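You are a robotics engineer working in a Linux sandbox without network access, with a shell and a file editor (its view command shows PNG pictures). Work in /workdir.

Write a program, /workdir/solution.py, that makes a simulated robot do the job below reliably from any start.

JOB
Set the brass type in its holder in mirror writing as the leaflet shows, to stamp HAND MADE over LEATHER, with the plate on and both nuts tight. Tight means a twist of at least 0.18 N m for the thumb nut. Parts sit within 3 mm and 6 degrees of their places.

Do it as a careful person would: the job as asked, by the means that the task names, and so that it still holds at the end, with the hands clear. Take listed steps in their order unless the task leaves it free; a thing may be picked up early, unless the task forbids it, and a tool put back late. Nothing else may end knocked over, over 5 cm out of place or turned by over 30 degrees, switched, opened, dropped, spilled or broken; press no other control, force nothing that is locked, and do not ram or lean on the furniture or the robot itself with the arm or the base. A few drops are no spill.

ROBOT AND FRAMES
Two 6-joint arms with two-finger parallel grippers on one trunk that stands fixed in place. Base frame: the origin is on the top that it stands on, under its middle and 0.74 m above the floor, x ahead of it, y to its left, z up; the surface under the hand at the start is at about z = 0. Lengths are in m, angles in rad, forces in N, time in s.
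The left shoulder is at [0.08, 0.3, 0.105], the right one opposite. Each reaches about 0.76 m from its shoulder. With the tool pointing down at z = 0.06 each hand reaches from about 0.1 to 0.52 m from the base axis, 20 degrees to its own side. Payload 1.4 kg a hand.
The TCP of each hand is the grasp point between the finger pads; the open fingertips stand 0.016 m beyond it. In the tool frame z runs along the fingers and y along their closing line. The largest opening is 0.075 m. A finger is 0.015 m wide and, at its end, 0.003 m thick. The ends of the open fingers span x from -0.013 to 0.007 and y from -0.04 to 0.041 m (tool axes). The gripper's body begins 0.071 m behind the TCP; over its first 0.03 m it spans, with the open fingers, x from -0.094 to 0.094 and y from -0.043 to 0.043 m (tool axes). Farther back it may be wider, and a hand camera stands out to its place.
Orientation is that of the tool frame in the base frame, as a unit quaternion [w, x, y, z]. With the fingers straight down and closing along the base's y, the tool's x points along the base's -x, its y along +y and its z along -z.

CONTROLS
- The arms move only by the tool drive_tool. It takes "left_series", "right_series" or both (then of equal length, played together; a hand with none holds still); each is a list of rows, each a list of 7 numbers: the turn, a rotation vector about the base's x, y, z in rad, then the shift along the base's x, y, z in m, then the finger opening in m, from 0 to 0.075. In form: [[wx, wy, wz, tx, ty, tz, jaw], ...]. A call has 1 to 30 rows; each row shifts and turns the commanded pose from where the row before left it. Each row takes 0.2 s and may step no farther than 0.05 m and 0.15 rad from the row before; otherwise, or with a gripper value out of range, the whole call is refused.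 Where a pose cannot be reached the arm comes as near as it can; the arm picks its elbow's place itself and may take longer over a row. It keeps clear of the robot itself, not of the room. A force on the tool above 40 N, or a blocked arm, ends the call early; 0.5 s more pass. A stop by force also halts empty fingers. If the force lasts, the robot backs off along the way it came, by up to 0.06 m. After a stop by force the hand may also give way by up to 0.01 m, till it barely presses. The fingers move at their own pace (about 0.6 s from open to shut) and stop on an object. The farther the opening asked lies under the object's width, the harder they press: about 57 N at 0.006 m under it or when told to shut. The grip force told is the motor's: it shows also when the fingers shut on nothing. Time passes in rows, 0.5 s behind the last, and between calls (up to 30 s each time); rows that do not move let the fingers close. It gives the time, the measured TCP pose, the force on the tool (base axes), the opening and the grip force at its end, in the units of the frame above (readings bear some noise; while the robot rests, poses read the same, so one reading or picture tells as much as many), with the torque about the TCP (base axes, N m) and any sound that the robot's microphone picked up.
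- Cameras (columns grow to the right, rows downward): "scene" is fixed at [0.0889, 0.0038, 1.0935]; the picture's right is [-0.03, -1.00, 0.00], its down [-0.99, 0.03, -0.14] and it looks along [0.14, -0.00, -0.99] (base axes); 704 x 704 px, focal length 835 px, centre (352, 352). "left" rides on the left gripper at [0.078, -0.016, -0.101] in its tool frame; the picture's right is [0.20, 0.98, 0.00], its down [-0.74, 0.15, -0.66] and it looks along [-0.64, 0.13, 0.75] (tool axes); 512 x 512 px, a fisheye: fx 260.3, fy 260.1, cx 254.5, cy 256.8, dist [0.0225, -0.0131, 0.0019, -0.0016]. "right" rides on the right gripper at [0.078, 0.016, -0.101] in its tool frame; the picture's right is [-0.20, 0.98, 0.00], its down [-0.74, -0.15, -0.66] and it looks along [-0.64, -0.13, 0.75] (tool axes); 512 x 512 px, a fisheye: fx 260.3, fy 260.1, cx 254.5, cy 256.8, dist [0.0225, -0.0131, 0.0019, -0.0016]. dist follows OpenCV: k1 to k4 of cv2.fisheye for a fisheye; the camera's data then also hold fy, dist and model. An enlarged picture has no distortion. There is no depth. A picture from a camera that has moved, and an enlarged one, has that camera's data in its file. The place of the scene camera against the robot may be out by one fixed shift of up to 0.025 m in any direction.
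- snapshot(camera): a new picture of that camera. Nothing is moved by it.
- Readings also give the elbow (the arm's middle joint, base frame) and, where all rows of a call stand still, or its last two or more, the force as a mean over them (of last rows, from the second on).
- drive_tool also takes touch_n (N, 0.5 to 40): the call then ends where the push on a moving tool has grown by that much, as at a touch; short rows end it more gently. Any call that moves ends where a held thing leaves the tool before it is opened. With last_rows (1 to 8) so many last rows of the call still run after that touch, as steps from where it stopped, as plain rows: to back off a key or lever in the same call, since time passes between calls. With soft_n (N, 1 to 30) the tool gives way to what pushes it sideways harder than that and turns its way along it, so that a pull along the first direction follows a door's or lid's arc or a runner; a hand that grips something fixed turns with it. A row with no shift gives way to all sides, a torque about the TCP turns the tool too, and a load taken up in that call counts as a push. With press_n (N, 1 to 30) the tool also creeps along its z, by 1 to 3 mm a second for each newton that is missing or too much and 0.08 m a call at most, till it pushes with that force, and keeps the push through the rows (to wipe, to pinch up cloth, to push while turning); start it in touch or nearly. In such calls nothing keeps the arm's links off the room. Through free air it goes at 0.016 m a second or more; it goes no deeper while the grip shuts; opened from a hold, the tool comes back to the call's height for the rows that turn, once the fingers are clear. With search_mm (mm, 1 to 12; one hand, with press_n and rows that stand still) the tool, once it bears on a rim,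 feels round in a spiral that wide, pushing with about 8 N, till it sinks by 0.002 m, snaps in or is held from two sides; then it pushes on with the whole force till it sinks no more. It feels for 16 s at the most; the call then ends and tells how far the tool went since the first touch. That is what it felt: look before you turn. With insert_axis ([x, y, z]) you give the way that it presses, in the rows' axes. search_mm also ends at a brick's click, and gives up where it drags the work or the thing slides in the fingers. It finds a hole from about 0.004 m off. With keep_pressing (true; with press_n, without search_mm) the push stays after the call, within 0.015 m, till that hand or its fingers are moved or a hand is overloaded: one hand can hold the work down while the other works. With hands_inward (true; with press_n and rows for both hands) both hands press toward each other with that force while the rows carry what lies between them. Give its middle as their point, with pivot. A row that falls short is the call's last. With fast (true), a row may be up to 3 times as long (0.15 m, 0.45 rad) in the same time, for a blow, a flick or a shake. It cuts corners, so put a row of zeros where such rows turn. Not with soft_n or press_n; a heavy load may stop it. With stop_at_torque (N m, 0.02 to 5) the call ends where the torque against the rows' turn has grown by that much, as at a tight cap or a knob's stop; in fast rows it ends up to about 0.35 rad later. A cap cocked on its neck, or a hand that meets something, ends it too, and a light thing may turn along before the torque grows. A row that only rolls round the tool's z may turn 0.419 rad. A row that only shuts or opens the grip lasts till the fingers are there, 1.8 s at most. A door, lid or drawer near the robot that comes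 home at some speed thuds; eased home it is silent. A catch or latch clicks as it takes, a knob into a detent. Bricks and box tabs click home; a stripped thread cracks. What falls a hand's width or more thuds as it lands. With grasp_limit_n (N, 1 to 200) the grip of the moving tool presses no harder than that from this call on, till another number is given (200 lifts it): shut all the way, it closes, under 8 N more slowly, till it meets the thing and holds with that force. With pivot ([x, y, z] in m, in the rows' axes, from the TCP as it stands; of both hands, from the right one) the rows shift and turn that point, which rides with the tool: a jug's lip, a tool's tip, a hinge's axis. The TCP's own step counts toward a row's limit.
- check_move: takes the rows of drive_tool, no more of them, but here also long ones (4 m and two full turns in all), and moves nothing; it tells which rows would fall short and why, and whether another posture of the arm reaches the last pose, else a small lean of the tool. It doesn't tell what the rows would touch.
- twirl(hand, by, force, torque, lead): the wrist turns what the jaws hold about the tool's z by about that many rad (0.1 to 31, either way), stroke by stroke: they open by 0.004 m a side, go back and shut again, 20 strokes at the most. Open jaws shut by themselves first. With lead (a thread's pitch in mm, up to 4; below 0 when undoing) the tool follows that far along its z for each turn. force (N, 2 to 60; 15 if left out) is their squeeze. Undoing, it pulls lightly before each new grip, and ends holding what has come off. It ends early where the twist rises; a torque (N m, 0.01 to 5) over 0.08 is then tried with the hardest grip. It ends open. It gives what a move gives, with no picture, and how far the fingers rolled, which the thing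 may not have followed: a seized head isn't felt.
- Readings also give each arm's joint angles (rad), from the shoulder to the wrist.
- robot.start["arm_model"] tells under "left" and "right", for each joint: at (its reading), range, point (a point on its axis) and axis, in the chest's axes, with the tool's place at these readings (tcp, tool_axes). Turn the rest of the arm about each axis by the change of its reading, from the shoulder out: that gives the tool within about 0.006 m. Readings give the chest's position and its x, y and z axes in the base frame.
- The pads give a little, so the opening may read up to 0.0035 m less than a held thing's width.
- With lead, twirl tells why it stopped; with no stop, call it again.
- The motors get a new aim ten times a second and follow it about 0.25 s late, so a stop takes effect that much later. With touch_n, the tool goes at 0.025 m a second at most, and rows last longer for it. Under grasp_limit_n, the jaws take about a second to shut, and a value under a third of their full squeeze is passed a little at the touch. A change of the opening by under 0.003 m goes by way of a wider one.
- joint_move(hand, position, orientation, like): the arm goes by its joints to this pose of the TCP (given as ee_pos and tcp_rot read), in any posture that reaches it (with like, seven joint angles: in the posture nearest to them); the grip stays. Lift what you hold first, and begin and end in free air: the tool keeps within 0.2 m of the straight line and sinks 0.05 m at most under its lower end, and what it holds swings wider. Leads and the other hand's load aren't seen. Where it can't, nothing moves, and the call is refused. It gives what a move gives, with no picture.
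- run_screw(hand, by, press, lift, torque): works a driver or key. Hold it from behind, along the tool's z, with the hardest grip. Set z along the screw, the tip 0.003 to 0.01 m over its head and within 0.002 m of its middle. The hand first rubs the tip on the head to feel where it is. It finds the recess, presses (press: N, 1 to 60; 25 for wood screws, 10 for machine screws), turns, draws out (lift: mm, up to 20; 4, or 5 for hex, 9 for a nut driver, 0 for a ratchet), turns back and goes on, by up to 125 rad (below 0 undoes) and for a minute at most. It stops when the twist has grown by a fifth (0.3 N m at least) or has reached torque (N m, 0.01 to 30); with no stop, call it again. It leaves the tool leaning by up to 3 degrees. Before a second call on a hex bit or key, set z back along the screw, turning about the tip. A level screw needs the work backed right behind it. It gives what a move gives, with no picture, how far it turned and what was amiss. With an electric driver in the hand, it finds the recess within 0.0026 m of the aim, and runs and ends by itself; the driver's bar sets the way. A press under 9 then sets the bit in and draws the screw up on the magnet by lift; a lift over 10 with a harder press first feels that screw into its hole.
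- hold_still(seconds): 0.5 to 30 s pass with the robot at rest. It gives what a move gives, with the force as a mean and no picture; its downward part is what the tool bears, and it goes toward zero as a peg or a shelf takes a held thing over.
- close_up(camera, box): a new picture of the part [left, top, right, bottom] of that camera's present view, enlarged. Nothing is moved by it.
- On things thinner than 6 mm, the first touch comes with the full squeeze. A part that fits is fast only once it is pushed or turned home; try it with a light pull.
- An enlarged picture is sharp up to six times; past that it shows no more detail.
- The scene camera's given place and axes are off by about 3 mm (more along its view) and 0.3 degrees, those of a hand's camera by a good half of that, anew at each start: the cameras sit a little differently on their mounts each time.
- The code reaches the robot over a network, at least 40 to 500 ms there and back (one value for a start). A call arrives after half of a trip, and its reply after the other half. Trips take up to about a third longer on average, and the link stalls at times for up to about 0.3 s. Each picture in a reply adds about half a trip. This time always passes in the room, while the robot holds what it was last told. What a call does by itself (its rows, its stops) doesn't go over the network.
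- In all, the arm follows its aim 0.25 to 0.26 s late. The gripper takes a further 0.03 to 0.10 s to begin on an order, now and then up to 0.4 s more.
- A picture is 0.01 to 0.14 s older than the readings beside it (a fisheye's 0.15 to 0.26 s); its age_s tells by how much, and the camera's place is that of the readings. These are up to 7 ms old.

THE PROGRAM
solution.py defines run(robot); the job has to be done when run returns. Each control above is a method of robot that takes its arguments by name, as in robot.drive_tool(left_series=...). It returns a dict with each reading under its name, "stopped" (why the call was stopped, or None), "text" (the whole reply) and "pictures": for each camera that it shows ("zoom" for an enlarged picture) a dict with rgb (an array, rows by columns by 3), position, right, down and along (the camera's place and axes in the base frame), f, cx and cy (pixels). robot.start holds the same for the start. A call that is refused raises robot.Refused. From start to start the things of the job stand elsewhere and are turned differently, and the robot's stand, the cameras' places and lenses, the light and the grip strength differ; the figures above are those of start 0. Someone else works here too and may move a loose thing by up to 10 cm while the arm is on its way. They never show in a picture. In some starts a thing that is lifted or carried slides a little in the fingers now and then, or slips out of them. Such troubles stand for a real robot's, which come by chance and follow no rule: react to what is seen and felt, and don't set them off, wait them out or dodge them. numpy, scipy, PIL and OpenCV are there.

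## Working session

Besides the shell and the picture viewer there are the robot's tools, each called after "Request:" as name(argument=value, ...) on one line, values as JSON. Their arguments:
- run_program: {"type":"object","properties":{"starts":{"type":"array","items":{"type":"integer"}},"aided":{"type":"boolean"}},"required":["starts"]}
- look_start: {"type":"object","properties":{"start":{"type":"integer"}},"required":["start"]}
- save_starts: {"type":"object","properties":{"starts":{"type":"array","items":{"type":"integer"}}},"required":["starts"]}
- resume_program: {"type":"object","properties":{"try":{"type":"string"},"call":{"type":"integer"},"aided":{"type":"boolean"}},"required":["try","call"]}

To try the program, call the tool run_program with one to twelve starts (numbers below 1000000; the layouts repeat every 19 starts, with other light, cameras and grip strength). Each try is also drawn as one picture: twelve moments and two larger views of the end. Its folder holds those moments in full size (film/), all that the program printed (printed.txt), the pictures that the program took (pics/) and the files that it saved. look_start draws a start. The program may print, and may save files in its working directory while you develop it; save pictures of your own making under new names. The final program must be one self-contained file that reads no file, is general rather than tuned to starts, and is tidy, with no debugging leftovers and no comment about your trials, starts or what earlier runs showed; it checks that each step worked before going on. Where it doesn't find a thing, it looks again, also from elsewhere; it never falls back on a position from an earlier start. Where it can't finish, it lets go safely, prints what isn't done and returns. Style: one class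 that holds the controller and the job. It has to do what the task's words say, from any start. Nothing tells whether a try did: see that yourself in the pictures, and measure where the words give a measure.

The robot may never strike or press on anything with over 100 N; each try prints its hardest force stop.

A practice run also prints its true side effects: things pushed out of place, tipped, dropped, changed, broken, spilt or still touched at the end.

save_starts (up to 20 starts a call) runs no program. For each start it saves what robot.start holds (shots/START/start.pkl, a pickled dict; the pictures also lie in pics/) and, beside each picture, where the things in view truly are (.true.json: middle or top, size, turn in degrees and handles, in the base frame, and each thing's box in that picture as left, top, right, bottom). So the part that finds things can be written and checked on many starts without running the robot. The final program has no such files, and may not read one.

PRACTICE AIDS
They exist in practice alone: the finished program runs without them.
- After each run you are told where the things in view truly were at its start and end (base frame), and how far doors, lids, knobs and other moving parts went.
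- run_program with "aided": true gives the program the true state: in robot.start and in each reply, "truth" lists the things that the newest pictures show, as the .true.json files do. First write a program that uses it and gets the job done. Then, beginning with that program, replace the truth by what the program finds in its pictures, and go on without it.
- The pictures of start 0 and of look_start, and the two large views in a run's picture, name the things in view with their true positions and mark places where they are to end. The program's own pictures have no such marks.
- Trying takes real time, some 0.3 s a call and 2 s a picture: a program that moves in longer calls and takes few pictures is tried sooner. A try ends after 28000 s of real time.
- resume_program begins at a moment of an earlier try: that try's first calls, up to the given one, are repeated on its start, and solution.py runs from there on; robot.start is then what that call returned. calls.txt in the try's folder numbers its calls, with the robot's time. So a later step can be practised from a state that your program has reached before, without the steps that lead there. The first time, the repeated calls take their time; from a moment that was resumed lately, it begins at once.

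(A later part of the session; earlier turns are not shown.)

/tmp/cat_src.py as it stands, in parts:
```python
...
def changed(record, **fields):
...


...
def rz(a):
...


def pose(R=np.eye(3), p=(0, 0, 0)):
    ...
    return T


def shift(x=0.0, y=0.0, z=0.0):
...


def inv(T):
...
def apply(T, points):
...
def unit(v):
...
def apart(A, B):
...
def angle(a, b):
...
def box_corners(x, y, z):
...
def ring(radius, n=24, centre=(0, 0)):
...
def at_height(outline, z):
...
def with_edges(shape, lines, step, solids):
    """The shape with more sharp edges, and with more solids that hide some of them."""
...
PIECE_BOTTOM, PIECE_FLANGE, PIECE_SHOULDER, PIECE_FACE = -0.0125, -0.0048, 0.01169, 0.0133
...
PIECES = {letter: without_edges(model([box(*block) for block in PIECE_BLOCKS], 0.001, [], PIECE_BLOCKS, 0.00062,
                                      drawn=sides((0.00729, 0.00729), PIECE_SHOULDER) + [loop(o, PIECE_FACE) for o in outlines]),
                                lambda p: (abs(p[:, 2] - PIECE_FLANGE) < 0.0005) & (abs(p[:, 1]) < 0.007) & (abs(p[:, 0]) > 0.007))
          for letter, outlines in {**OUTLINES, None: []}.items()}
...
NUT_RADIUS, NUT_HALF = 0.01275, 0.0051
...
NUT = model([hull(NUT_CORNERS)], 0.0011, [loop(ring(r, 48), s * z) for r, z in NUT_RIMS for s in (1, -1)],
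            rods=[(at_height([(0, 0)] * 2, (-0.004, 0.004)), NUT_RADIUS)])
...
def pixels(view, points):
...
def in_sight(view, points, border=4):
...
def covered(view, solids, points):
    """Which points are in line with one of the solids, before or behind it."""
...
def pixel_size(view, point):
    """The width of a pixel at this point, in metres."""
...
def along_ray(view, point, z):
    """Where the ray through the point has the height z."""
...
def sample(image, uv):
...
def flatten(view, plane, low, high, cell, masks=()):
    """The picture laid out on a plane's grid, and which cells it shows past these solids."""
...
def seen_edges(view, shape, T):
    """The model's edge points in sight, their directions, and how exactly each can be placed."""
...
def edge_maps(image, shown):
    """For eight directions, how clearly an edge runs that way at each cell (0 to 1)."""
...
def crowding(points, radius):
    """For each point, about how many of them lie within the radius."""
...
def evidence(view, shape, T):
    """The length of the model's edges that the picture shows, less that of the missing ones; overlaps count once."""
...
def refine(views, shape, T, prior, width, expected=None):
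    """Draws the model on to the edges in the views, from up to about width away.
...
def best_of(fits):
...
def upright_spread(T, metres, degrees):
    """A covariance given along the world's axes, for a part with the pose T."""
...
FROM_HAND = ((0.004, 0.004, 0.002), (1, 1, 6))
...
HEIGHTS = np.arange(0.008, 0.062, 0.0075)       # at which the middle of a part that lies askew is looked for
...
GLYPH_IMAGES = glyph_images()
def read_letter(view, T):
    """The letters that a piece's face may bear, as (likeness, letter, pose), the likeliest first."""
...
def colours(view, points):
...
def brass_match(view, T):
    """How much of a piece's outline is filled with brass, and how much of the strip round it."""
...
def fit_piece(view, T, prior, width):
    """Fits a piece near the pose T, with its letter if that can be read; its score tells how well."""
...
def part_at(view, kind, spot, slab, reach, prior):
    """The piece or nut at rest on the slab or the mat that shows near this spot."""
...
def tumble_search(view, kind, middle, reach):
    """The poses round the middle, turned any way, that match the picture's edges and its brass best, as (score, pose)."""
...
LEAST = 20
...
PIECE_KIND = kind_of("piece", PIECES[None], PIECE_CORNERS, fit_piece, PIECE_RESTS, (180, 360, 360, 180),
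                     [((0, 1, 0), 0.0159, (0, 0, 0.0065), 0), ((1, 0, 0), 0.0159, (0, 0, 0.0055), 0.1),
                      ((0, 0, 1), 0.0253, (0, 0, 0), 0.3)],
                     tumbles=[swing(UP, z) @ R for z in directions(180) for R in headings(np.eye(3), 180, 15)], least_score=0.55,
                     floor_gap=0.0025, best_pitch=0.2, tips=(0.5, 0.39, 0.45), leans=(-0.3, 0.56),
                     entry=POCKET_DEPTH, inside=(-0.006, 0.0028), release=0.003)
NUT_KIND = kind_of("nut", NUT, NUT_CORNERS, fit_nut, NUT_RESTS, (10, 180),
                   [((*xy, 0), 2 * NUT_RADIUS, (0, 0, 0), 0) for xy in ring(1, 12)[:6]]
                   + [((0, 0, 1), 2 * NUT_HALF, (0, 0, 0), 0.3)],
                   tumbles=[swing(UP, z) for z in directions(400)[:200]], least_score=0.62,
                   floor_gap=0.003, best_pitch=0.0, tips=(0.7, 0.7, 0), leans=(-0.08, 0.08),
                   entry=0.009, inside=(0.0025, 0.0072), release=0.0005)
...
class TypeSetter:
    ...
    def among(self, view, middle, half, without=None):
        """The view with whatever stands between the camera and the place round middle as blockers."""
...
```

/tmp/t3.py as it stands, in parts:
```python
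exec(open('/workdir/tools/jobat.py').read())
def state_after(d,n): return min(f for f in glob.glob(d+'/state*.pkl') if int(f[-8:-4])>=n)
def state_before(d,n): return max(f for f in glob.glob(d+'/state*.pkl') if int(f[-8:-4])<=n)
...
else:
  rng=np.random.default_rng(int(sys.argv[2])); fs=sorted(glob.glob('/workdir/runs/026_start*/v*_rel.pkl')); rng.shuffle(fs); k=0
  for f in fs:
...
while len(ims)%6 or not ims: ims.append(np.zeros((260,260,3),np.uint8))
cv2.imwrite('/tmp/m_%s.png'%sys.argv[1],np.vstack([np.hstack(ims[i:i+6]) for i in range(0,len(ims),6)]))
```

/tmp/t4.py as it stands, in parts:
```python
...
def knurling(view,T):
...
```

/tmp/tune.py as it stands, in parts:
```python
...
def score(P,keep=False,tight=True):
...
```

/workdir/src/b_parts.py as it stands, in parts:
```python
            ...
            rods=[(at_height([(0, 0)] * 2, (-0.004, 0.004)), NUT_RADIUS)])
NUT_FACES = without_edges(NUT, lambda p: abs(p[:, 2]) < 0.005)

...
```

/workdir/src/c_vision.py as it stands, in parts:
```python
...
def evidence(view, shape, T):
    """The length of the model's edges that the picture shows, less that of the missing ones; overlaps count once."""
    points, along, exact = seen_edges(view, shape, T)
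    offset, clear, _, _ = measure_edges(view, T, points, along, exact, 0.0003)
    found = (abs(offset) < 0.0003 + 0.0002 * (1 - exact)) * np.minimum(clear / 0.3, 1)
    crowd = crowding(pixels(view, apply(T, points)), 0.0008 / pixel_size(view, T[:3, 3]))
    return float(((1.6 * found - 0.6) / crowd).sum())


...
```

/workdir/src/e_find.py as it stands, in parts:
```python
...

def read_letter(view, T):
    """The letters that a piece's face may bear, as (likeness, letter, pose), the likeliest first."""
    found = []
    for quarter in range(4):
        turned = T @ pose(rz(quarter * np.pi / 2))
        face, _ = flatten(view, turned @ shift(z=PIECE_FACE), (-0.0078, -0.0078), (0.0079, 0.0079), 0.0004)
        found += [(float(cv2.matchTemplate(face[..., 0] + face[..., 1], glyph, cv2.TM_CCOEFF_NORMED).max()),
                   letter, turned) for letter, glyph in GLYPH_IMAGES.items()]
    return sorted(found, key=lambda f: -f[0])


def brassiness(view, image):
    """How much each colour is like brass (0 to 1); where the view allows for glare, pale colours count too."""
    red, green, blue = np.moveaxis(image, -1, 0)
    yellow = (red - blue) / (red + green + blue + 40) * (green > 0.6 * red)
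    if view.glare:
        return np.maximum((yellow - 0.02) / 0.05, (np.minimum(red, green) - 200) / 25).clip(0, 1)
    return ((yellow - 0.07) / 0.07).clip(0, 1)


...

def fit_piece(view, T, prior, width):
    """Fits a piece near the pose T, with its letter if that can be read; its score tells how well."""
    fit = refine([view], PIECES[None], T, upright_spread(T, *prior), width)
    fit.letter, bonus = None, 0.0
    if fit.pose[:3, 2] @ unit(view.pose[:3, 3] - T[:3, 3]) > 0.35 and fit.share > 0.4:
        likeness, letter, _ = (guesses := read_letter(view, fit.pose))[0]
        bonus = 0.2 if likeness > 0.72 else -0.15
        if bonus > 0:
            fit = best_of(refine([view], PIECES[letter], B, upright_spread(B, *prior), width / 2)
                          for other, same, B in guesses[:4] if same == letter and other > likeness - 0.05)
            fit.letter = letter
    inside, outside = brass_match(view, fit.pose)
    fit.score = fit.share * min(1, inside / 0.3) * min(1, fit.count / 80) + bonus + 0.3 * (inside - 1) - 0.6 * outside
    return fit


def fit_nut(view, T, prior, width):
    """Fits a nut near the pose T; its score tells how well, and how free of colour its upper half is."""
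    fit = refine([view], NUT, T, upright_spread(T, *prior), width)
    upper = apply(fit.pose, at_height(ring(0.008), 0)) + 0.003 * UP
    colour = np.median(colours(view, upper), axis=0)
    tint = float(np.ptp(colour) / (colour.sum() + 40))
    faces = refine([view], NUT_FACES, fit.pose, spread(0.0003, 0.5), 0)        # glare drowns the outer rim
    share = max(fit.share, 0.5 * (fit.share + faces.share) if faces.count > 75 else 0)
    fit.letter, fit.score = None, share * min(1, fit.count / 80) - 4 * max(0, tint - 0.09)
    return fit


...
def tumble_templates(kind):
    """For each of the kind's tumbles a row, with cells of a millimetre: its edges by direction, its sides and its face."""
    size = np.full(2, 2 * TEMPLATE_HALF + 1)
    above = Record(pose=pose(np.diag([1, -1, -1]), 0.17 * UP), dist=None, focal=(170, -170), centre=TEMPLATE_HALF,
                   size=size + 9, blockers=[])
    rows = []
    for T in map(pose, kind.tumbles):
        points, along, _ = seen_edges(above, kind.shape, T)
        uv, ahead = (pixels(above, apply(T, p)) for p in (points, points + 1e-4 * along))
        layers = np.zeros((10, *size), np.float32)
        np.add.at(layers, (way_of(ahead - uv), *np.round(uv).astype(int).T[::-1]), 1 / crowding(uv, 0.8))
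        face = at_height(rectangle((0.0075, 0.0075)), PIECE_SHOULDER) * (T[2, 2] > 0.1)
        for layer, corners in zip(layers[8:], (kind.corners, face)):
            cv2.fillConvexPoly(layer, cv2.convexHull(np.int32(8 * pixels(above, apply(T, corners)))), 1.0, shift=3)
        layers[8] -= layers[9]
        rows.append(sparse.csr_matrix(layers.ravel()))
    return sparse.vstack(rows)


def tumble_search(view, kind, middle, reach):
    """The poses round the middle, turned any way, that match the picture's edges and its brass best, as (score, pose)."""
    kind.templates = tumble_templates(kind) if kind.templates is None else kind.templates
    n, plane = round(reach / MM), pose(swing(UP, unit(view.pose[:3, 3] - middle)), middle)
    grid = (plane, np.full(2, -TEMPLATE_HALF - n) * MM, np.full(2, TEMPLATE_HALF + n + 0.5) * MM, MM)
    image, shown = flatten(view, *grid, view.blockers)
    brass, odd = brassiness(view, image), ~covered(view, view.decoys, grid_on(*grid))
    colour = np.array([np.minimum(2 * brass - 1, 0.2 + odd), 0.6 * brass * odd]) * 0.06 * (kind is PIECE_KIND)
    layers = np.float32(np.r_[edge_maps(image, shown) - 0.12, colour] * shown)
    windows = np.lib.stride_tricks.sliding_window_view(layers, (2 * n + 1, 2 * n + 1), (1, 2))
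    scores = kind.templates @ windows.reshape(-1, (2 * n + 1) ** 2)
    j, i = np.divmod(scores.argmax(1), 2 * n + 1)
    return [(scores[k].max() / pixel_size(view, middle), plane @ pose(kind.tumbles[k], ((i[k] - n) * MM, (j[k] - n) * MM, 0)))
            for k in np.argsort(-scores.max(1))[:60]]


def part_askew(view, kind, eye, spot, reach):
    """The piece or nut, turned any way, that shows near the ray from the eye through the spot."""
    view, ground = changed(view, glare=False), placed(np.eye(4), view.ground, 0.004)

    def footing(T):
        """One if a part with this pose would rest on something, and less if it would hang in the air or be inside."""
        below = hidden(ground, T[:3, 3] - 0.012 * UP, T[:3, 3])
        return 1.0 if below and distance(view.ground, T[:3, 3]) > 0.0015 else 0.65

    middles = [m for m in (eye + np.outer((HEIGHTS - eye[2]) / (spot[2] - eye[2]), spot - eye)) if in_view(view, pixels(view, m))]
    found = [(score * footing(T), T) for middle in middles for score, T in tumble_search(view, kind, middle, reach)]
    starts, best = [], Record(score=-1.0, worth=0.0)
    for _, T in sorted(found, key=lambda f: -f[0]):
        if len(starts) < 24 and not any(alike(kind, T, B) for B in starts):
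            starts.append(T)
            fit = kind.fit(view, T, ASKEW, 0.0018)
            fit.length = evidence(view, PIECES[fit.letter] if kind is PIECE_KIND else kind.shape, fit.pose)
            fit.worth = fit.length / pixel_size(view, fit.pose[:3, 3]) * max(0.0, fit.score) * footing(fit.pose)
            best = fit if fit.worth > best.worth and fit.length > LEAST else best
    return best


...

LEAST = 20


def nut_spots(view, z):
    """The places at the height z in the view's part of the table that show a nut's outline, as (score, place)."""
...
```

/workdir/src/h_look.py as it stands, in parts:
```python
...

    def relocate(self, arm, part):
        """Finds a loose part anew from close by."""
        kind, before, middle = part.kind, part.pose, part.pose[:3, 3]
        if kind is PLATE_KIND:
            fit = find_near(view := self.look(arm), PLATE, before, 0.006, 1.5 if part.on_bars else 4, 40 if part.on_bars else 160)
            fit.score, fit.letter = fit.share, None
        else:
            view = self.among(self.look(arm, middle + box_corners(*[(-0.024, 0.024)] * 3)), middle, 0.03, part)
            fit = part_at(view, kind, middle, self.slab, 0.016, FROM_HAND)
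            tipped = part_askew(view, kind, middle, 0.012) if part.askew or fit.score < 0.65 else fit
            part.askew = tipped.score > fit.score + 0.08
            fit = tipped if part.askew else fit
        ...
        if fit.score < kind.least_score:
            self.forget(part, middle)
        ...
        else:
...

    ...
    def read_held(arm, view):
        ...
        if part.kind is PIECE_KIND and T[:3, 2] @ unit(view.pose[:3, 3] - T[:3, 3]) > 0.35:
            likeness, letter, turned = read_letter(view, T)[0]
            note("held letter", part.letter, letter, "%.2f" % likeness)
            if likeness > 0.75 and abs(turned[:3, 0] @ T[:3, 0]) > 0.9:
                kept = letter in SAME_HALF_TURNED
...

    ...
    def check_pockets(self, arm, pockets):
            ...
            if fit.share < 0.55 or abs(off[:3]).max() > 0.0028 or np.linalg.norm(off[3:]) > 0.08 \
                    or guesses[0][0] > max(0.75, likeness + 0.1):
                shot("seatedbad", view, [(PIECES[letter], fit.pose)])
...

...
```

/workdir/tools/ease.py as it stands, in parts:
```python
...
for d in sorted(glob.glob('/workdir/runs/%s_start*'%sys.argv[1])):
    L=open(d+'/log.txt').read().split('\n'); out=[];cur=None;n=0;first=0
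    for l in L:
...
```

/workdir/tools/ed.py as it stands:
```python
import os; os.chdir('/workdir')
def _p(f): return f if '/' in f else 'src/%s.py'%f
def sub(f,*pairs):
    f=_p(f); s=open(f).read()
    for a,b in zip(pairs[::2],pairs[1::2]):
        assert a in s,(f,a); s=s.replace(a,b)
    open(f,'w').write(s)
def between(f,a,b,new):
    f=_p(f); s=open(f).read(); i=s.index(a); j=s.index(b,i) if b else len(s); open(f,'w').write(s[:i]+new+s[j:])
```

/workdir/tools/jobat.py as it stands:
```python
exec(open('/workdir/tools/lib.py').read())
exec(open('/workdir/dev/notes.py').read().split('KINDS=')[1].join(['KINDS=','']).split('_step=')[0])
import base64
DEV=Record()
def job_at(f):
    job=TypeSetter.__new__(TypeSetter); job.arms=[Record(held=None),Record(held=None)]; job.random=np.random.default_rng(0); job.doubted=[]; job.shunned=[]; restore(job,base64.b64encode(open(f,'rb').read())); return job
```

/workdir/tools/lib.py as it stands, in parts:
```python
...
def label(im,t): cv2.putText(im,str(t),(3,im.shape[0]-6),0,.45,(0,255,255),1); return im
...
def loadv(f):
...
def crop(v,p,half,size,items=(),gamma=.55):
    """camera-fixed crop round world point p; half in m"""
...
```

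```bash
cd /workdir && cat > /tmp/ed5.py <<'EOF'
import sys; sys.path.insert(0,'/workdir/tools')
from ed import *
sub('b_parts','NUT_FACES = ','''NUT_KNURLED = with_edges(NUT, [at_height([xy, xy], (-0.004, 0.004)) for xy in ring(NUT_RADIUS)], 0.0011, [])
NUT_FACES = ''')
sub('e_find','''def fit_nut(''','''def knurling(view, T):
    """How clearly a nut that is seen edge-on shows stripes across its rim, as an addition to its score."""
    facing = unit(apply(inv(T), view.pose[:3, 3]))
    if abs(facing[2]) > 0.37:
        return 0.0
    a = math.atan2(facing[1], facing[0]) + np.linspace(-0.9, 0.9, 48)
    rim = [at_height(NUT_RADIUS * np.c_[np.cos(a), np.sin(a)], z) for z in np.linspace(-0.003, 0.003, 5)]
    shade = np.sqrt(sample(view.smooth, pixels(view, apply(T, rim))).mean(2) + 10)
    stripes = np.median(abs(np.median(shade - cv2.blur(shade, (7, 1)), axis=0)))
    return float(np.interp(stripes, (0.03, 0.1, 0.3), (-0.4, 0, 0.15)))


def fit_nut(''','- 4 * max(0, tint - 0.09)','- 4 * max(0, tint - 0.09) + knurling(view, fit.pose)',
'seen_edges(above, kind.shape, T)','seen_edges(above, NUT_KNURLED if kind is NUT_KIND else kind.shape, T)',
'np.r_[edge_maps(image, shown) - 0.12, colour]','np.r_[edge_maps(image, shown) * (0.6 + 0.4 * odd) - 0.12, colour]',
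'fit.length > LEAST','fit.length > 30','''LEAST = 20


''','')
sub('c_vision','''    crowd = crowding(pixels(view, apply(T, points)), 0.0008 / pixel_size(view, T[:3, 3]))
    return float(((1.6 * found - 0.6) / crowd).sum())''','''    points = apply(T, points)
    crowd = crowding(pixels(view, points), 0.0008 / pixel_size(view, T[:3, 3])) * (1 + covered(view, view.decoys, points))
    return float(((1.6 * found - 0.6) / crowd).sum())''','''less that of the missing ones; overlaps count once."""''','''less that of the missing ones, in points.

    Edges that overlap count once, and those in line with a decoy half.
    """''')
EOF
python3 /tmp/ed5.py && cat > /tmp/t5.py <<'EOF'
exec(open('/workdir/tools/jobat.py').read())
def state_before(d,n): return max(f for f in glob.glob(d+'/state*.pkl') if int(f[-8:-4])<=n)
ims=[]; k=0
for f in sorted(glob.glob('/workdir/runs/026_start*/v*_rel.pkl'))[int(sys.argv[1])::2]:
    d,name=f.rsplit('/',1); n=int(name[1:5]); v,Ts=loadv(f)
    L=[l for l in open(d+'/log.txt') if l.split(' ')[0].isdigit() and int(l.split(' ')[0])<n and ' take ' in l]
    if not Ts or not L or ' nut ' in L[-1] or ' plate ' in L[-1] or not hasattr(v,'decoys'): continue
    job=job_at(state_before(d,n)); T=Ts[0]; fits=[]
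    def rec(view,T,prior,w):
        fit=fit_piece(view,T,prior,w); fits.append(fit); return fit
    best=part_at(v,changed(PIECE_KIND,fit=rec),T[:3,3],job.slab,.016,FROM_HAND); k+=1
    for x in fits: x.ev=evidence(v,PIECES[x.letter],x.pose)/pixel_size(v,x.pose[:3,3])*pixel_size(v,T[:3,3])
    b2=max(fits,key=lambda x:x.score+x.ev*.004)
    if angle(b2.pose[:3,2],best.pose[:3,2])>.2 or apart(b2.pose,best.pose)>.003 or abs(b2.pose[:3,0]@best.pose[:3,0])<.9 or best.pose[2,2]<-.9:
        print(f[-26:],[(round(x.pose[2,2],1),round(x.score,2),round(x.share,2),round(x.ev),x.letter) for x in (best,b2)],flush=True)
        ims+=[label(crop(v,T[:3,3],.022,200,[(PIECES[x.letter],x.pose)],.8),'%s %s %.2f %.0f'%(d[-2:],name[1:5],x.score,x.ev)) for x in (best,b2)]
print(k)
while len(ims)%8 or not ims: ims.append(np.zeros((200,200,3),np.uint8))
cv2.imwrite('/tmp/m_%s.png'%sys.argv[1],np.vstack([np.hstack(ims[i:i+8]) for i in range(0,len(ims),8)]))
EOF
(python3 /tmp/t5.py 0 > /tmp/o1.txt 2>&1;  python3 /tmp/t3.py real >> /tmp/o1.txt 2>&1) & python3 /tmp/t5.py 1; python3 /tmp/t3.py nut 0 10; wait; cat /tmp/o1.txt; python3 -c "
import cv2,numpy as np
cv2.imwrite('/tmp/m.png',np.vstack([cv2.imread('/tmp/m_%d.png'%k) for k in (0,1)]))"
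```

```text
/026_start20/v0195_rel.pkl [(np.float64(-1.0), np.float64(0.8), 0.93, 70, None), (np.float64(-1.0), np.float64(0.8), 0.93, 70, None)]
/026_start20/v0255_rel.pkl [(np.float64(-1.0), np.float64(0.8), 0.81, 61, None), (np.float64(1.0), np.float64(0.77), 0.94, 102, None)]
/026_start21/v0453_rel.pkl [(np.float64(-1.0), np.float64(0.78), 0.81, 72, None), (np.float64(-1.0), np.float64(0.78), 0.81, 72, None)]
/026_start21/v0459_rel.pkl [(np.float64(-1.0), np.float64(0.79), 0.8, 47, None), (np.float64(-0.0), np.float64(0.76), 0.93, 79, None)]
/026_start21/v0513_rel.pkl [(np.float64(-1.0), np.float64(0.79), 0.81, 66, None), (np.float64(-0.0), np.float64(0.74), 0.91, 87, None)]
/026_start21/v0519_rel.pkl [(np.float64(-1.0), np.float64(0.8), 0.83, 65, None), (np.float64(0.0), np.float64(0.78), 0.95, 85, None)]
/026_start21/v0546_rel.pkl [(np.float64(-1.0), np.float64(0.77), 0.84, 72, None), (np.float64(1.0), np.float64(0.76), 0.92, 98, None)]
/026_start22/v0330_rel.pkl [(np.float64(-1.0), np.float64(0.86), 0.87, 74, None), (np.float64(1.0), np.float64(0.76), 0.94, 102, None)]
/026_start22/v0347_rel.pkl [(np.float64(-1.0), np.float64(0.73), 0.76, 54, None), (np.float64(1.0), np.float64(0.67), 0.83, 74, None)]
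/026_start32/v0444_rel.pkl [(np.float64(-1.0), np.float64(-0.04), 0.4, 4, None), (np.float64(-1.0), np.float64(-0.04), 0.4, 4, None)]
149
/026_start34/v0566_rel.pkl up 1.0 0.73 0.68  77 along  -1.6 across  0.1 ang   1 2.9
/026_start32/v0728_rel.pkl up 1.0 0.70 0.67  88 along  -3.0 across  0.2 ang   3 2.8
/026_start32/v0723_rel.pkl up 1.0 0.83 0.79  87 along   1.3 across  0.1 ang   1 5.2
runs/026_start24/v0698_rel.pkl none
/026_start21/v0631_rel.pkl up 1.0 0.80 0.79 103 along  -0.7 across  0.1 ang   2 2.8
/026_start34/v0441_rel.pkl up 1.0 0.79 0.79  96 along  -1.2 across  0.1 ang   1 5.8
/026_start32/v0712_rel.pkl up -0.0 0.93 0.78  79 along  -0.3 across  0.2 ang 179 4.4
/026_start34/v0568_rel.pkl up 1.0 0.73 0.71  91 along  -1.6 across  0.2 ang   3 5.6
/026_start34/v0551_rel.pkl up 0.7 0.63 0.60  54 along -95.0 across  7.0 ang  84 4.9
/026_start34/v0555_rel.pkl up 0.7 1.11 0.95  54 along   0.0 across  0.4 ang   0 5.0
/026_start19/v0249_rel.pkl [(np.float64(-1.0), np.float64(0.76), 0.8, 61, None), (np.float64(1.0), np.float64(0.72), 0.89, 84, None)]
/026_start21/v0530_rel.pkl [(np.float64(-1.0), np.float64(0.85), 0.87, 75, None), (np.float64(0.0), np.float64(0.82), 0.99, 92, None)]
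/026_start32/v0504_rel.pkl [(np.float64(-1.0), np.float64(0.77), 0.79, 53, None), (np.float64(1.0), np.float64(0.75), 0.92, 104, None)]
/026_start32/v0564_rel.pkl [(np.float64(-1.0), np.float64(0.74), 0.76, 50, None), (np.float64(1.0), np.float64(0.74), 0.9, 85, None)]
147
v0210_sweep 0.96 1.00 60 None [ 0.0186 -0.0196  0.0068] 16.1
v0128_sweep 1.09 0.97 99 A [-0.0403  0.0213  0.0158] 7.6
v0128_sweep 0.98 0.95 69 A [0.0537 0.0164 0.0086] 6.1
v0098_sweep 0.99 0.98 82 A [0.0568 0.0168 0.0052] 5.2
v0194_seatedbad 0.70 0.91 64 None [ 0.0164 -0.022   0.0089] 6.3
v0194_seatedbad 0.84 0.76 31 M [-0.0277  0.0151  0.0146] 6.2
v0112_seatedbad 0.74 0.93 91 None [-0.0385  0.0228  0.0075] 7.8
v0666_sweep none
v0666_sweep none
v0666_sweep none
v0666_sweep none
```

View /tmp/m.png

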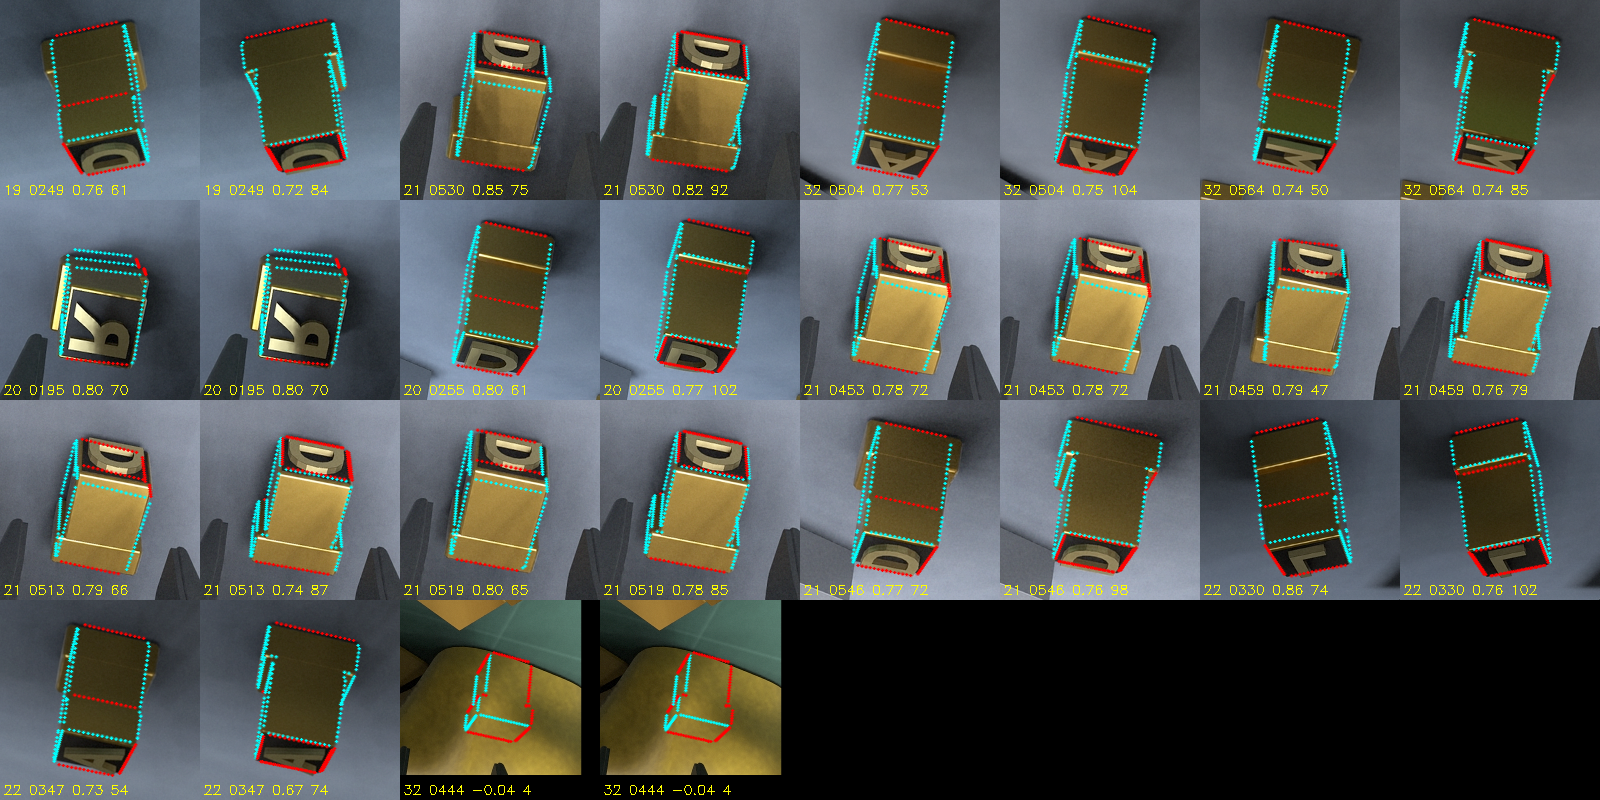

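```bash
cd /workdir && cat > /tmp/t6.py <<'EOF'
exec(open('/workdir/tools/jobat.py').read())
def state_before(d,n): return max(f for f in glob.glob(d+'/state*.pkl') if int(f[-8:-4])<=n)
ims=[]
for f in ['026_start20/v0195_rel','026_start21/v0453_rel']:
    f='/workdir/runs/'+f+'.pkl'; d,name=f.rsplit('/',1); n=int(name[1:5]); v,Ts=loadv(f)
    job=job_at(state_before(d,n)); T=Ts[0]; fits=[]
    def rec(view,T,prior,w):
        fit=fit_piece(view,T,prior,w); fits.append(fit); return fit
    best=part_at(v,changed(PIECE_KIND,fit=rec),T[:3,3],job.slab,.016,FROM_HAND)
    for x in fits:
        x.ev=evidence(v,PIECES[x.letter],x.pose); print(name,round(x.pose[2,2],1),round(x.score,2),round(x.share,2),round(x.ev),x.letter,np.round(brass_match(v,x.pose),2),[(round(a,2),b) for a,b,_ in read_letter(v,x.pose)[:2]])
        ims+=[label(crop(v,T[:3,3],.022,200,[(PIECES[x.letter],x.pose)],.8),'%.2f %.0f'%(x.score,x.ev))]
while len(ims)%8 or not ims: ims.append(np.zeros((200,200,3),np.uint8))
cv2.imwrite('/tmp/m.png',np.vstack([np.hstack(ims[i:i+8]) for i in range(0,len(ims),8)]))
f='/workdir/runs/026_start34/v0551_rel.pkl'; v,Ts=loadv(f); print(v.pose[:3,3],Ts[0][:3,3]); job=job_at(state_before('/workdir/runs/026_start34',551)); T=Ts[0]
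part=min(job.parts,key=lambda p:apart(p.pose,T)); v=job.among(changed(v,blockers=v.blockers[:2]),T[:3,3],.03,part)
for z in HEIGHTS[:3]:
    r=tumble_search(v,NUT_KIND,along_ray(v,T[:3,3],z),.011)
    print(z,[(round(s*1e-4,1),round(np.degrees(angle(B[:3,2],T[:3,2]))),round(apart(B,T)*1e3)) for s,B in r[:6]])
EOF
python3 /tmp/t6.py
```

```text
v0195_rel.pkl 1.0 0.66 0.93 84 None [0.59 0.  ] [(0.62, 'R'), (0.59, 'K')]
v0195_rel.pkl 1.0 0.64 0.91 83 None [0.59 0.  ] [(0.62, 'R'), (0.6, 'K')]
v0195_rel.pkl 0.0 0.68 0.84 57 None [0.47 0.  ] [(0.42, 'T'), (0.35, 'M')]
v0195_rel.pkl 0.0 0.66 0.83 69 None [0.46 0.02] [(0.39, 'T'), (0.38, 'M')]
v0195_rel.pkl -0.1 0.3 0.76 58 None [0.26 0.22] [(0.47, 'K'), (0.45, 'R')]
v0195_rel.pkl -0.1 0.29 0.67 43 None [0.36 0.3 ] [(0.45, 'K'), (0.37, 'R')]
v0195_rel.pkl -1.0 0.8 0.93 70 None [0.6 0. ] [(0.49, 'L'), (0.47, 'F')]
v0195_rel.pkl -1.0 0.76 0.92 75 None [0.61 0.08] [(0.51, 'L'), (0.49, 'F')]
v0453_rel.pkl 1.0 0.55 0.83 78 None [0.82 0.12] [(0.35, 'T'), (0.34, 'M')]
v0453_rel.pkl 1.0 0.55 0.83 76 None [0.85 0.16] [(0.33, 'M'), (0.32, 'K')]
v0453_rel.pkl 0.0 0.63 0.8 75 None [0.93 0.  ] [(0.56, 'T'), (0.55, 'T')]
v0453_rel.pkl -0.0 0.69 0.85 74 None [0.96 0.  ] [(0.57, '*'), (0.57, '*')]
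v0453_rel.pkl -0.1 0.59 0.78 69 None [0.93 0.04] [(0.53, 'L'), (0.5, 'D')]
v0453_rel.pkl -0.1 0.37 0.69 57 None [0.97 0.28] [(0.52, 'L'), (0.51, 'M')]
v0453_rel.pkl -1.0 0.78 0.81 72 None [0.91 0.02] [(0.39, 'L'), (0.36, 'F')]
v0453_rel.pkl -1.0 0.75 0.81 56 None [0.92 0.06] [(0.46, 'M'), (0.43, 'M')]
[0.3047 0.0842 0.0968] [0.4274 0.1447 0.014 ]
0.008 [(np.float64(35.5), 176, 12), (np.float64(34.2), 173, 12), (np.float64(32.2), 171, 12), (np.float64(30.0), 167, 12), (np.float64(29.3), 10, 12), (np.float64(28.2), 19, 12)]
0.0155 [(np.float64(34.7), 176, 3), (np.float64(34.2), 173, 3), (np.float64(31.5), 171, 3), (np.float64(30.5), 167, 4), (np.float64(29.2), 169, 3), (np.float64(29.0), 10, 4)]
0.023 [(np.float64(34.9), 173, 17), (np.float64(34.1), 167, 18), (np.float64(33.3), 176, 17), (np.float64(32.2), 171, 17), (np.float64(29.0), 169, 17), (np.float64(27.2), 19, 18)]
```

View /tmp/m.png

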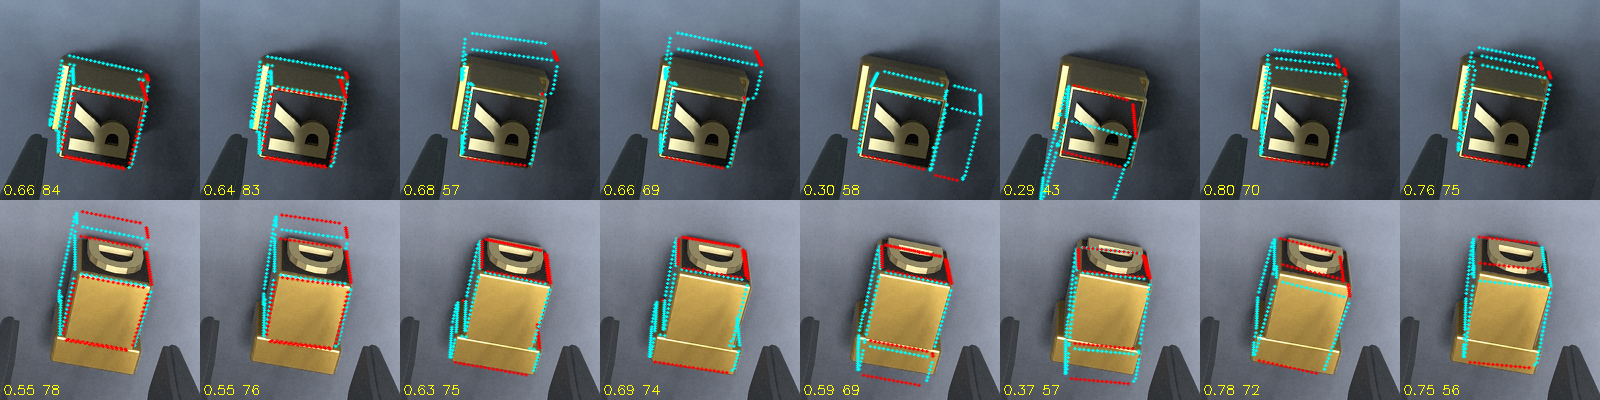

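```bash
cd /workdir && cat > /tmp/t7.py <<'EOF'
exec(open('/workdir/tools/jobat.py').read())
def variants(face):
    r,g,b=np.moveaxis(face,-1,0); y=(r-b)/(r+g+b+40)
    return dict(rg=r+g,root=np.sqrt(r+g+10),log=np.log(r+g+20),chroma=y,rb=np.sqrt(np.maximum(r-b,0)+4),mix=np.sqrt(np.maximum(2*r+g-2*b,0)+10),clip=np.minimum(r+g,np.percentile(r+g,72)))
res={}
rows=[]
for f in sorted(glob.glob('/workdir/runs/026_start*/v*_rel.pkl')):
    d,name=f.rsplit('/',1); n=int(name[1:5]); v,Ts=loadv(f)
    L=[l.split() for l in open(d+'/log.txt') if l.startswith('%d '%n) and ' relocate ' in l]
    if not L or not Ts: continue
    T=Ts[0]; let=L[0][4] if L[0][4]!='None' else L[0][3]
    if 'start20/v0195' in f: let='R'; T=part_at(v,changed(PIECE_KIND,turns=PIECE_KIND.turns[:1]),T[:3,3],pose(rz(-np.pi/2),(.33,-.3,.012)),.016,FROM_HAND).pose
    cos=T[:3,2]@unit(v.pose[:3,3]-T[:3,3])
    if let=='None' or cos<.3: continue
    sc={}
    for q in range(4):
        face,_=flatten(v,T@pose(rz(q*np.pi/2))@shift(z=PIECE_FACE),(-0.0078,-0.0078),(0.0079,0.0079),0.0004)
        for k,im in variants(face).items():
            for l,gl in GLYPH_IMAGES.items(): sc.setdefault(k,{}).setdefault(l,[]).append(float(cv2.matchTemplate(np.float32(im),gl,cv2.TM_CCOEFF_NORMED).max()))
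    row={k:(max(s[let]),max(max(x) for l,x in s.items() if l!=let)) for k,s in sc.items()}; rows.append((cos,row))
    if row['rg'][0]<.75: print(f[-26:],let,'%.2f'%cos,' '.join('%s %.2f/%.2f'%(k,*x) for k,x in row.items()))
for k in rows[0][1]:
    a=np.array([r[k] for c,r in rows]); print(k,len(a),np.percentile(a[:,0],[0,2,10,50]).round(2),'margin',np.percentile(a[:,0]-a[:,1],[0,2,10,50]).round(2),'wrong max',a[:,1].max().round(2))
EOF
python3 /tmp/t7.py
```

```text
/026_start20/v0195_rel.pkl R 0.96 rg 0.56/0.56 root 0.60/0.58 log 0.62/0.57 chroma 0.85/0.67 rb 0.85/0.74 mix 0.74/0.68 clip 0.68/0.55
/026_start22/v0335_rel.pkl A 0.51 rg 0.71/0.45 root 0.68/0.45 log 0.66/0.44 chroma 0.75/0.72 rb 0.89/0.69 mix 0.93/0.60 clip 0.64/0.45
/026_start22/v0537_rel.pkl R 0.48 rg 0.73/0.63 root 0.72/0.63 log 0.71/0.63 chroma 0.72/0.65 rb 0.91/0.77 mix 0.94/0.75 clip 0.71/0.63
/026_start34/v0263_rel.pkl A 0.46 rg 0.72/0.45 root 0.68/0.44 log 0.65/0.43 chroma 0.48/0.60 rb 0.71/0.69 mix 0.83/0.65 clip 0.65/0.44
/026_start34/v0348_rel.pkl E 0.46 rg 0.73/0.58 root 0.69/0.55 log 0.65/0.53 chroma 0.67/0.59 rb 0.82/0.70 mix 0.89/0.74 clip 0.53/0.54
rg 234 [0.56 0.76 0.85 0.96] margin [-0.    0.09  0.13  0.26] wrong max 0.87
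root 234 [0.6  0.74 0.84 0.95] margin [-0.04  0.09  0.14  0.26] wrong max 0.86
log 234 [0.62 0.71 0.82 0.94] margin [-0.08  0.09  0.14  0.26] wrong max 0.85
chroma 234 [-0.22  0.18  0.69  0.83] margin [-0.59 -0.19  0.06  0.15] wrong max 0.87
rb 234 [-0.11  0.22  0.87  0.95] margin [-0.42 -0.12  0.12  0.23] wrong max 0.92
mix 234 [0.74 0.85 0.93 0.97] margin [-0.08  0.11  0.14  0.26] wrong max 0.89
clip 234 [0.53 0.69 0.78 0.91] margin [-0.2   0.1   0.12  0.25] wrong max 0.89
```

```bash
cd /workdir && cat >> /tmp/t7.py <<'EOF'
for ks in (('rg','rb'),('rg','mix'),('rg','rb','mix')):
    a=np.array([np.max([r[k] for k in ks],0) for c,r in rows]); print(ks,np.percentile(a[:,0],[0,2,10,50]).round(2),'margin',np.percentile(a[:,0]-a[:,1],[0,1,2,10,50]).round(2),'wrong max',a[:,1].max().round(2))
    a=np.array([np.mean([r[k] for k in ks],0) for c,r in rows]); print(' mean',np.percentile(a[:,0],[0,2,10,50]).round(2),'margin',np.percentile(a[:,0]-a[:,1],[0,1,2,10,50]).round(2),'wrong max',a[:,1].max().round(2))
for c,r in rows:
    if r['mix'][0]-r['mix'][1]<.08 or r['rg'][0]-r['rg'][1]<.08: print('%.2f'%c,' '.join('%s %.2f/%.2f'%(k,*x) for k,x in r.items()))
EOF
python3 /tmp/t7.py | tail -14; cat tools/p3.sh
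```

```text
mix 234 [0.74 0.85 0.93 0.97] margin [-0.08  0.11  0.14  0.26] wrong max 0.89
clip 234 [0.53 0.69 0.78 0.91] margin [-0.2   0.1   0.12  0.25] wrong max 0.89
('rg', 'rb') [0.72 0.85 0.92 0.96] margin [-0.1   0.07  0.1   0.14  0.24] wrong max 0.92
 mean [0.43 0.59 0.85 0.95] margin [-0.05 -0.01  0.04  0.12  0.25] wrong max 0.86
('rg', 'mix') [0.74 0.86 0.93 0.97] margin [-0.07  0.07  0.11  0.14  0.26] wrong max 0.89
 mean [0.65 0.82 0.89 0.96] margin [-0.03  0.07  0.09  0.14  0.26] wrong max 0.86
('rg', 'rb', 'mix') [0.81 0.87 0.93 0.97] margin [-0.1   0.1   0.11  0.14  0.25] wrong max 0.92
 mean [0.6  0.71 0.88 0.95] margin [-0.06  0.06  0.08  0.13  0.25] wrong max 0.87
0.96 rg 0.56/0.56 root 0.60/0.58 log 0.62/0.57 chroma 0.85/0.67 rb 0.85/0.74 mix 0.74/0.68 clip 0.68/0.55
0.78 rg 0.78/0.75 root 0.79/0.73 log 0.78/0.71 chroma 0.85/0.77 rb 0.92/0.77 mix 0.91/0.78 clip 0.81/0.70
0.88 rg 0.81/0.80 root 0.80/0.84 log 0.77/0.85 chroma 0.60/0.87 rb 0.80/0.92 mix 0.81/0.89 clip 0.70/0.89
0.86 rg 0.93/0.87 root 0.93/0.86 log 0.93/0.85 chroma 0.85/0.71 rb 0.89/0.79 mix 0.92/0.84 clip 0.93/0.82
0.65 rg 0.91/0.80 root 0.90/0.80 log 0.89/0.78 chroma 0.65/0.64 rb 0.80/0.76 mix 0.87/0.80 clip 0.89/0.78
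0.79 rg 0.92/0.86 root 0.92/0.84 log 0.90/0.81 chroma 0.86/0.78 rb 0.96/0.85 mix 0.97/0.87 clip 0.89/0.77
cd /workdir; (python3 tools/p3.py a 0 1 2 3 4 5 6 7 > /tmp/oa 2>&1 &  python3 tools/p3.py b 8 9 10 12 13 15 16 18 >/tmp/ob 2>&1; wait); cat /tmp/oa /tmp/ob; python3 -c "
exec(open('/workdir/tools/lib.py').read())
mont((pickle.load(open('/tmp/imsa.pkl','rb'))+pickle.load(open('/tmp/imsb.pkl','rb')))[:112],10,150,'/tmp/m.png')"
```

```bash
cd /workdir && cat > /tmp/ed6.py <<'EOF'
import sys; sys.path.insert(0,'/workdir/tools')
from ed import *
between('e_find','def read_letter','def brassiness','''def read_letter(view, T):
    """The letters that a piece's face may bear, as (likeness, letter, pose), the likeliest first."""
    found = []
    for quarter in range(4):
        turned = T @ pose(rz(quarter * np.pi / 2))
        face, _ = flatten(view, turned @ shift(z=PIECE_FACE), (-0.0078, -0.0078), (0.0079, 0.0079), 0.0004)
        bright, yellow = face[..., 0] + face[..., 1], np.sqrt(np.maximum(face[..., 0] - face[..., 2], 0) + 4)
        found += [(max(float(cv2.matchTemplate(shade, glyph, cv2.TM_CCOEFF_NORMED).max()) for shade in (bright, yellow)),
                   letter, turned) for letter, glyph in GLYPH_IMAGES.items()]
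    return sorted(found, key=lambda f: -f[0])


def legible(guesses):
    """Whether the first of these guesses is a good match, and clearly better than any other letter."""
    likeness, letter, _ = guesses[0]
    return likeness > max(0.76, next(other for other, rival, _ in guesses if rival != letter) + 0.035)


''')
between('e_find','def fit_piece','def knurling','''def end_doubt(view, T):
    """How much the colour of the end that shows tells against a piece's pose: its foot is all brass, its face not."""
    facing = unit(apply(inv(T), view.pose[:3, 3]))[2]
    points = apply(T, box_corners(*[np.linspace(-0.006, 0.006, 7)] * 2, (PIECE_FACE if facing > 0 else PIECE_BOTTOM,)))
    shade = colours(view, points[shown]) if (shown := in_sight(view, points)).sum() > 20 and abs(facing) > 0.2 else None
    if shade is None:
        return 0.0
    dim, bright = np.percentile(shade[:, 0] - shade[:, 2], (15, 85))
    mottled = np.interp((bright - dim) / (abs(bright) + 8), (0.3, 0.6), (0, 1))
    return 0.25 * (1 - mottled if facing > 0 else mottled) + np.interp(facing, (0.5, 0.7), (0, 0.07))


def fit_piece(view, T, prior, width):
    """Fits a piece near the pose T, with its letter if that can be read; its score tells how well."""
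    fit = changed(refine([view], PIECES[None], T, upright_spread(T, *prior), width), letter=None)
    faced = fit.pose[:3, 2] @ unit(view.pose[:3, 3] - T[:3, 3]) > 0.35 and fit.share > 0.4
    if faced and legible(guesses := read_letter(view, fit.pose)):
        likeness, letter, _ = guesses[0]
        fit = changed(best_of(refine([view], PIECES[letter], B, upright_spread(B, *prior), width / 2)
                              for other, same, B in guesses[:4] if same == letter and other > likeness - 0.05), letter=letter)
    inside, outside = brass_match(view, fit.pose)
    fit.score = fit.share * min(1, inside / 0.3) * min(1, fit.count / 80) + 0.3 * (inside - 1) - 0.6 * outside \\
        + (0.2 if fit.letter else -end_doubt(view, fit.pose))
    return fit


''')
sub('e_find','scores[k].max() / pixel_size(view, middle), plane','scores[k].max(), plane','fit.length / pixel_size(view, fit.pose[:3, 3]) * max','fit.length * max','fit.length > 30','fit.length > 35')
sub('h_look','''            likeness, letter, turned = read_letter(view, T)[0]''','''            likeness, letter, turned = (guesses := read_letter(view, T))[0]''','if likeness > 0.75 and abs(turned','if legible(guesses) and abs(turned',
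'or guesses[0][0] > max(0.75, likeness + 0.1):','or legible(guesses) and guesses[0][0] > likeness + 0.06:')
EOF
python3 /tmp/ed6.py; sed -i 's/(round(x.pose\[2,2\],1),round(x.score,2),round(x.share,2),round(x.ev),x.letter)/"%.1f %.2f %.2f %.0f %s"%(x.pose[2,2],x.score,x.share,x.ev,x.letter)/; s/or best.pose\[2,2\]<-.9:/or best.pose[2,2]<-.9 or angle(best.pose[:3,2],T[:3,2])>.2 or abs(T[:3,0]@best.pose[:3,0])<.9 or best.score<.68:/' /tmp/t5.py
(python3 /tmp/t5.py 0 > /tmp/o1.txt 2>&1) & python3 /tmp/t5.py 1; wait; cat /tmp/o1.txt; python3 -c "
import cv2,numpy as np
cv2.imwrite('/tmp/m.png',np.vstack([cv2.imread('/tmp/m_%d.png'%k) for k in (0,1)]))"
```

```text
/026_start20/v0195_rel.pkl ['1.0 1.02 0.95 125 R', '1.0 1.02 0.95 125 R']
/026_start20/v0255_rel.pkl ['1.0 1.11 0.93 122 D', '1.0 1.11 0.93 122 D']
/026_start21/v0280_rel.pkl ['-0.0 0.93 0.93 80 None', '-0.0 0.93 0.93 80 None']
/026_start21/v0453_rel.pkl ['-0.0 0.84 0.85 72 None', '-0.0 0.84 0.85 72 None']
/026_start21/v0459_rel.pkl ['-0.0 0.91 0.93 79 None', '-0.0 0.91 0.93 79 None']
/026_start21/v0513_rel.pkl ['-0.0 0.89 0.91 87 None', '-0.0 0.89 0.91 87 None']
/026_start21/v0546_rel.pkl ['1.0 0.91 0.92 98 None', '1.0 0.91 0.92 98 None']
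/026_start22/v0330_rel.pkl ['1.0 1.10 0.93 120 L', '1.0 1.10 0.93 120 L']
/026_start22/v0347_rel.pkl ['1.0 1.08 0.89 99 A', '1.0 1.08 0.89 99 A']
/026_start32/v0444_rel.pkl ['-1.0 -0.04 0.40 4 None', '-1.0 -0.04 0.40 4 None']
149
/026_start19/v0249_rel.pkl ['1.0 1.09 0.91 106 D', '1.0 1.09 0.91 106 D']
/026_start20/v0308_rel.pkl ['-0.0 0.80 0.80 61 None', '-0.0 0.80 0.80 61 None']
/026_start26/v0130_rel.pkl ['1.0 0.49 0.82 81 A', '1.0 0.49 0.82 81 A']
/026_start32/v0504_rel.pkl ['1.0 1.11 0.92 123 A', '1.0 1.11 0.92 123 A']
147
```

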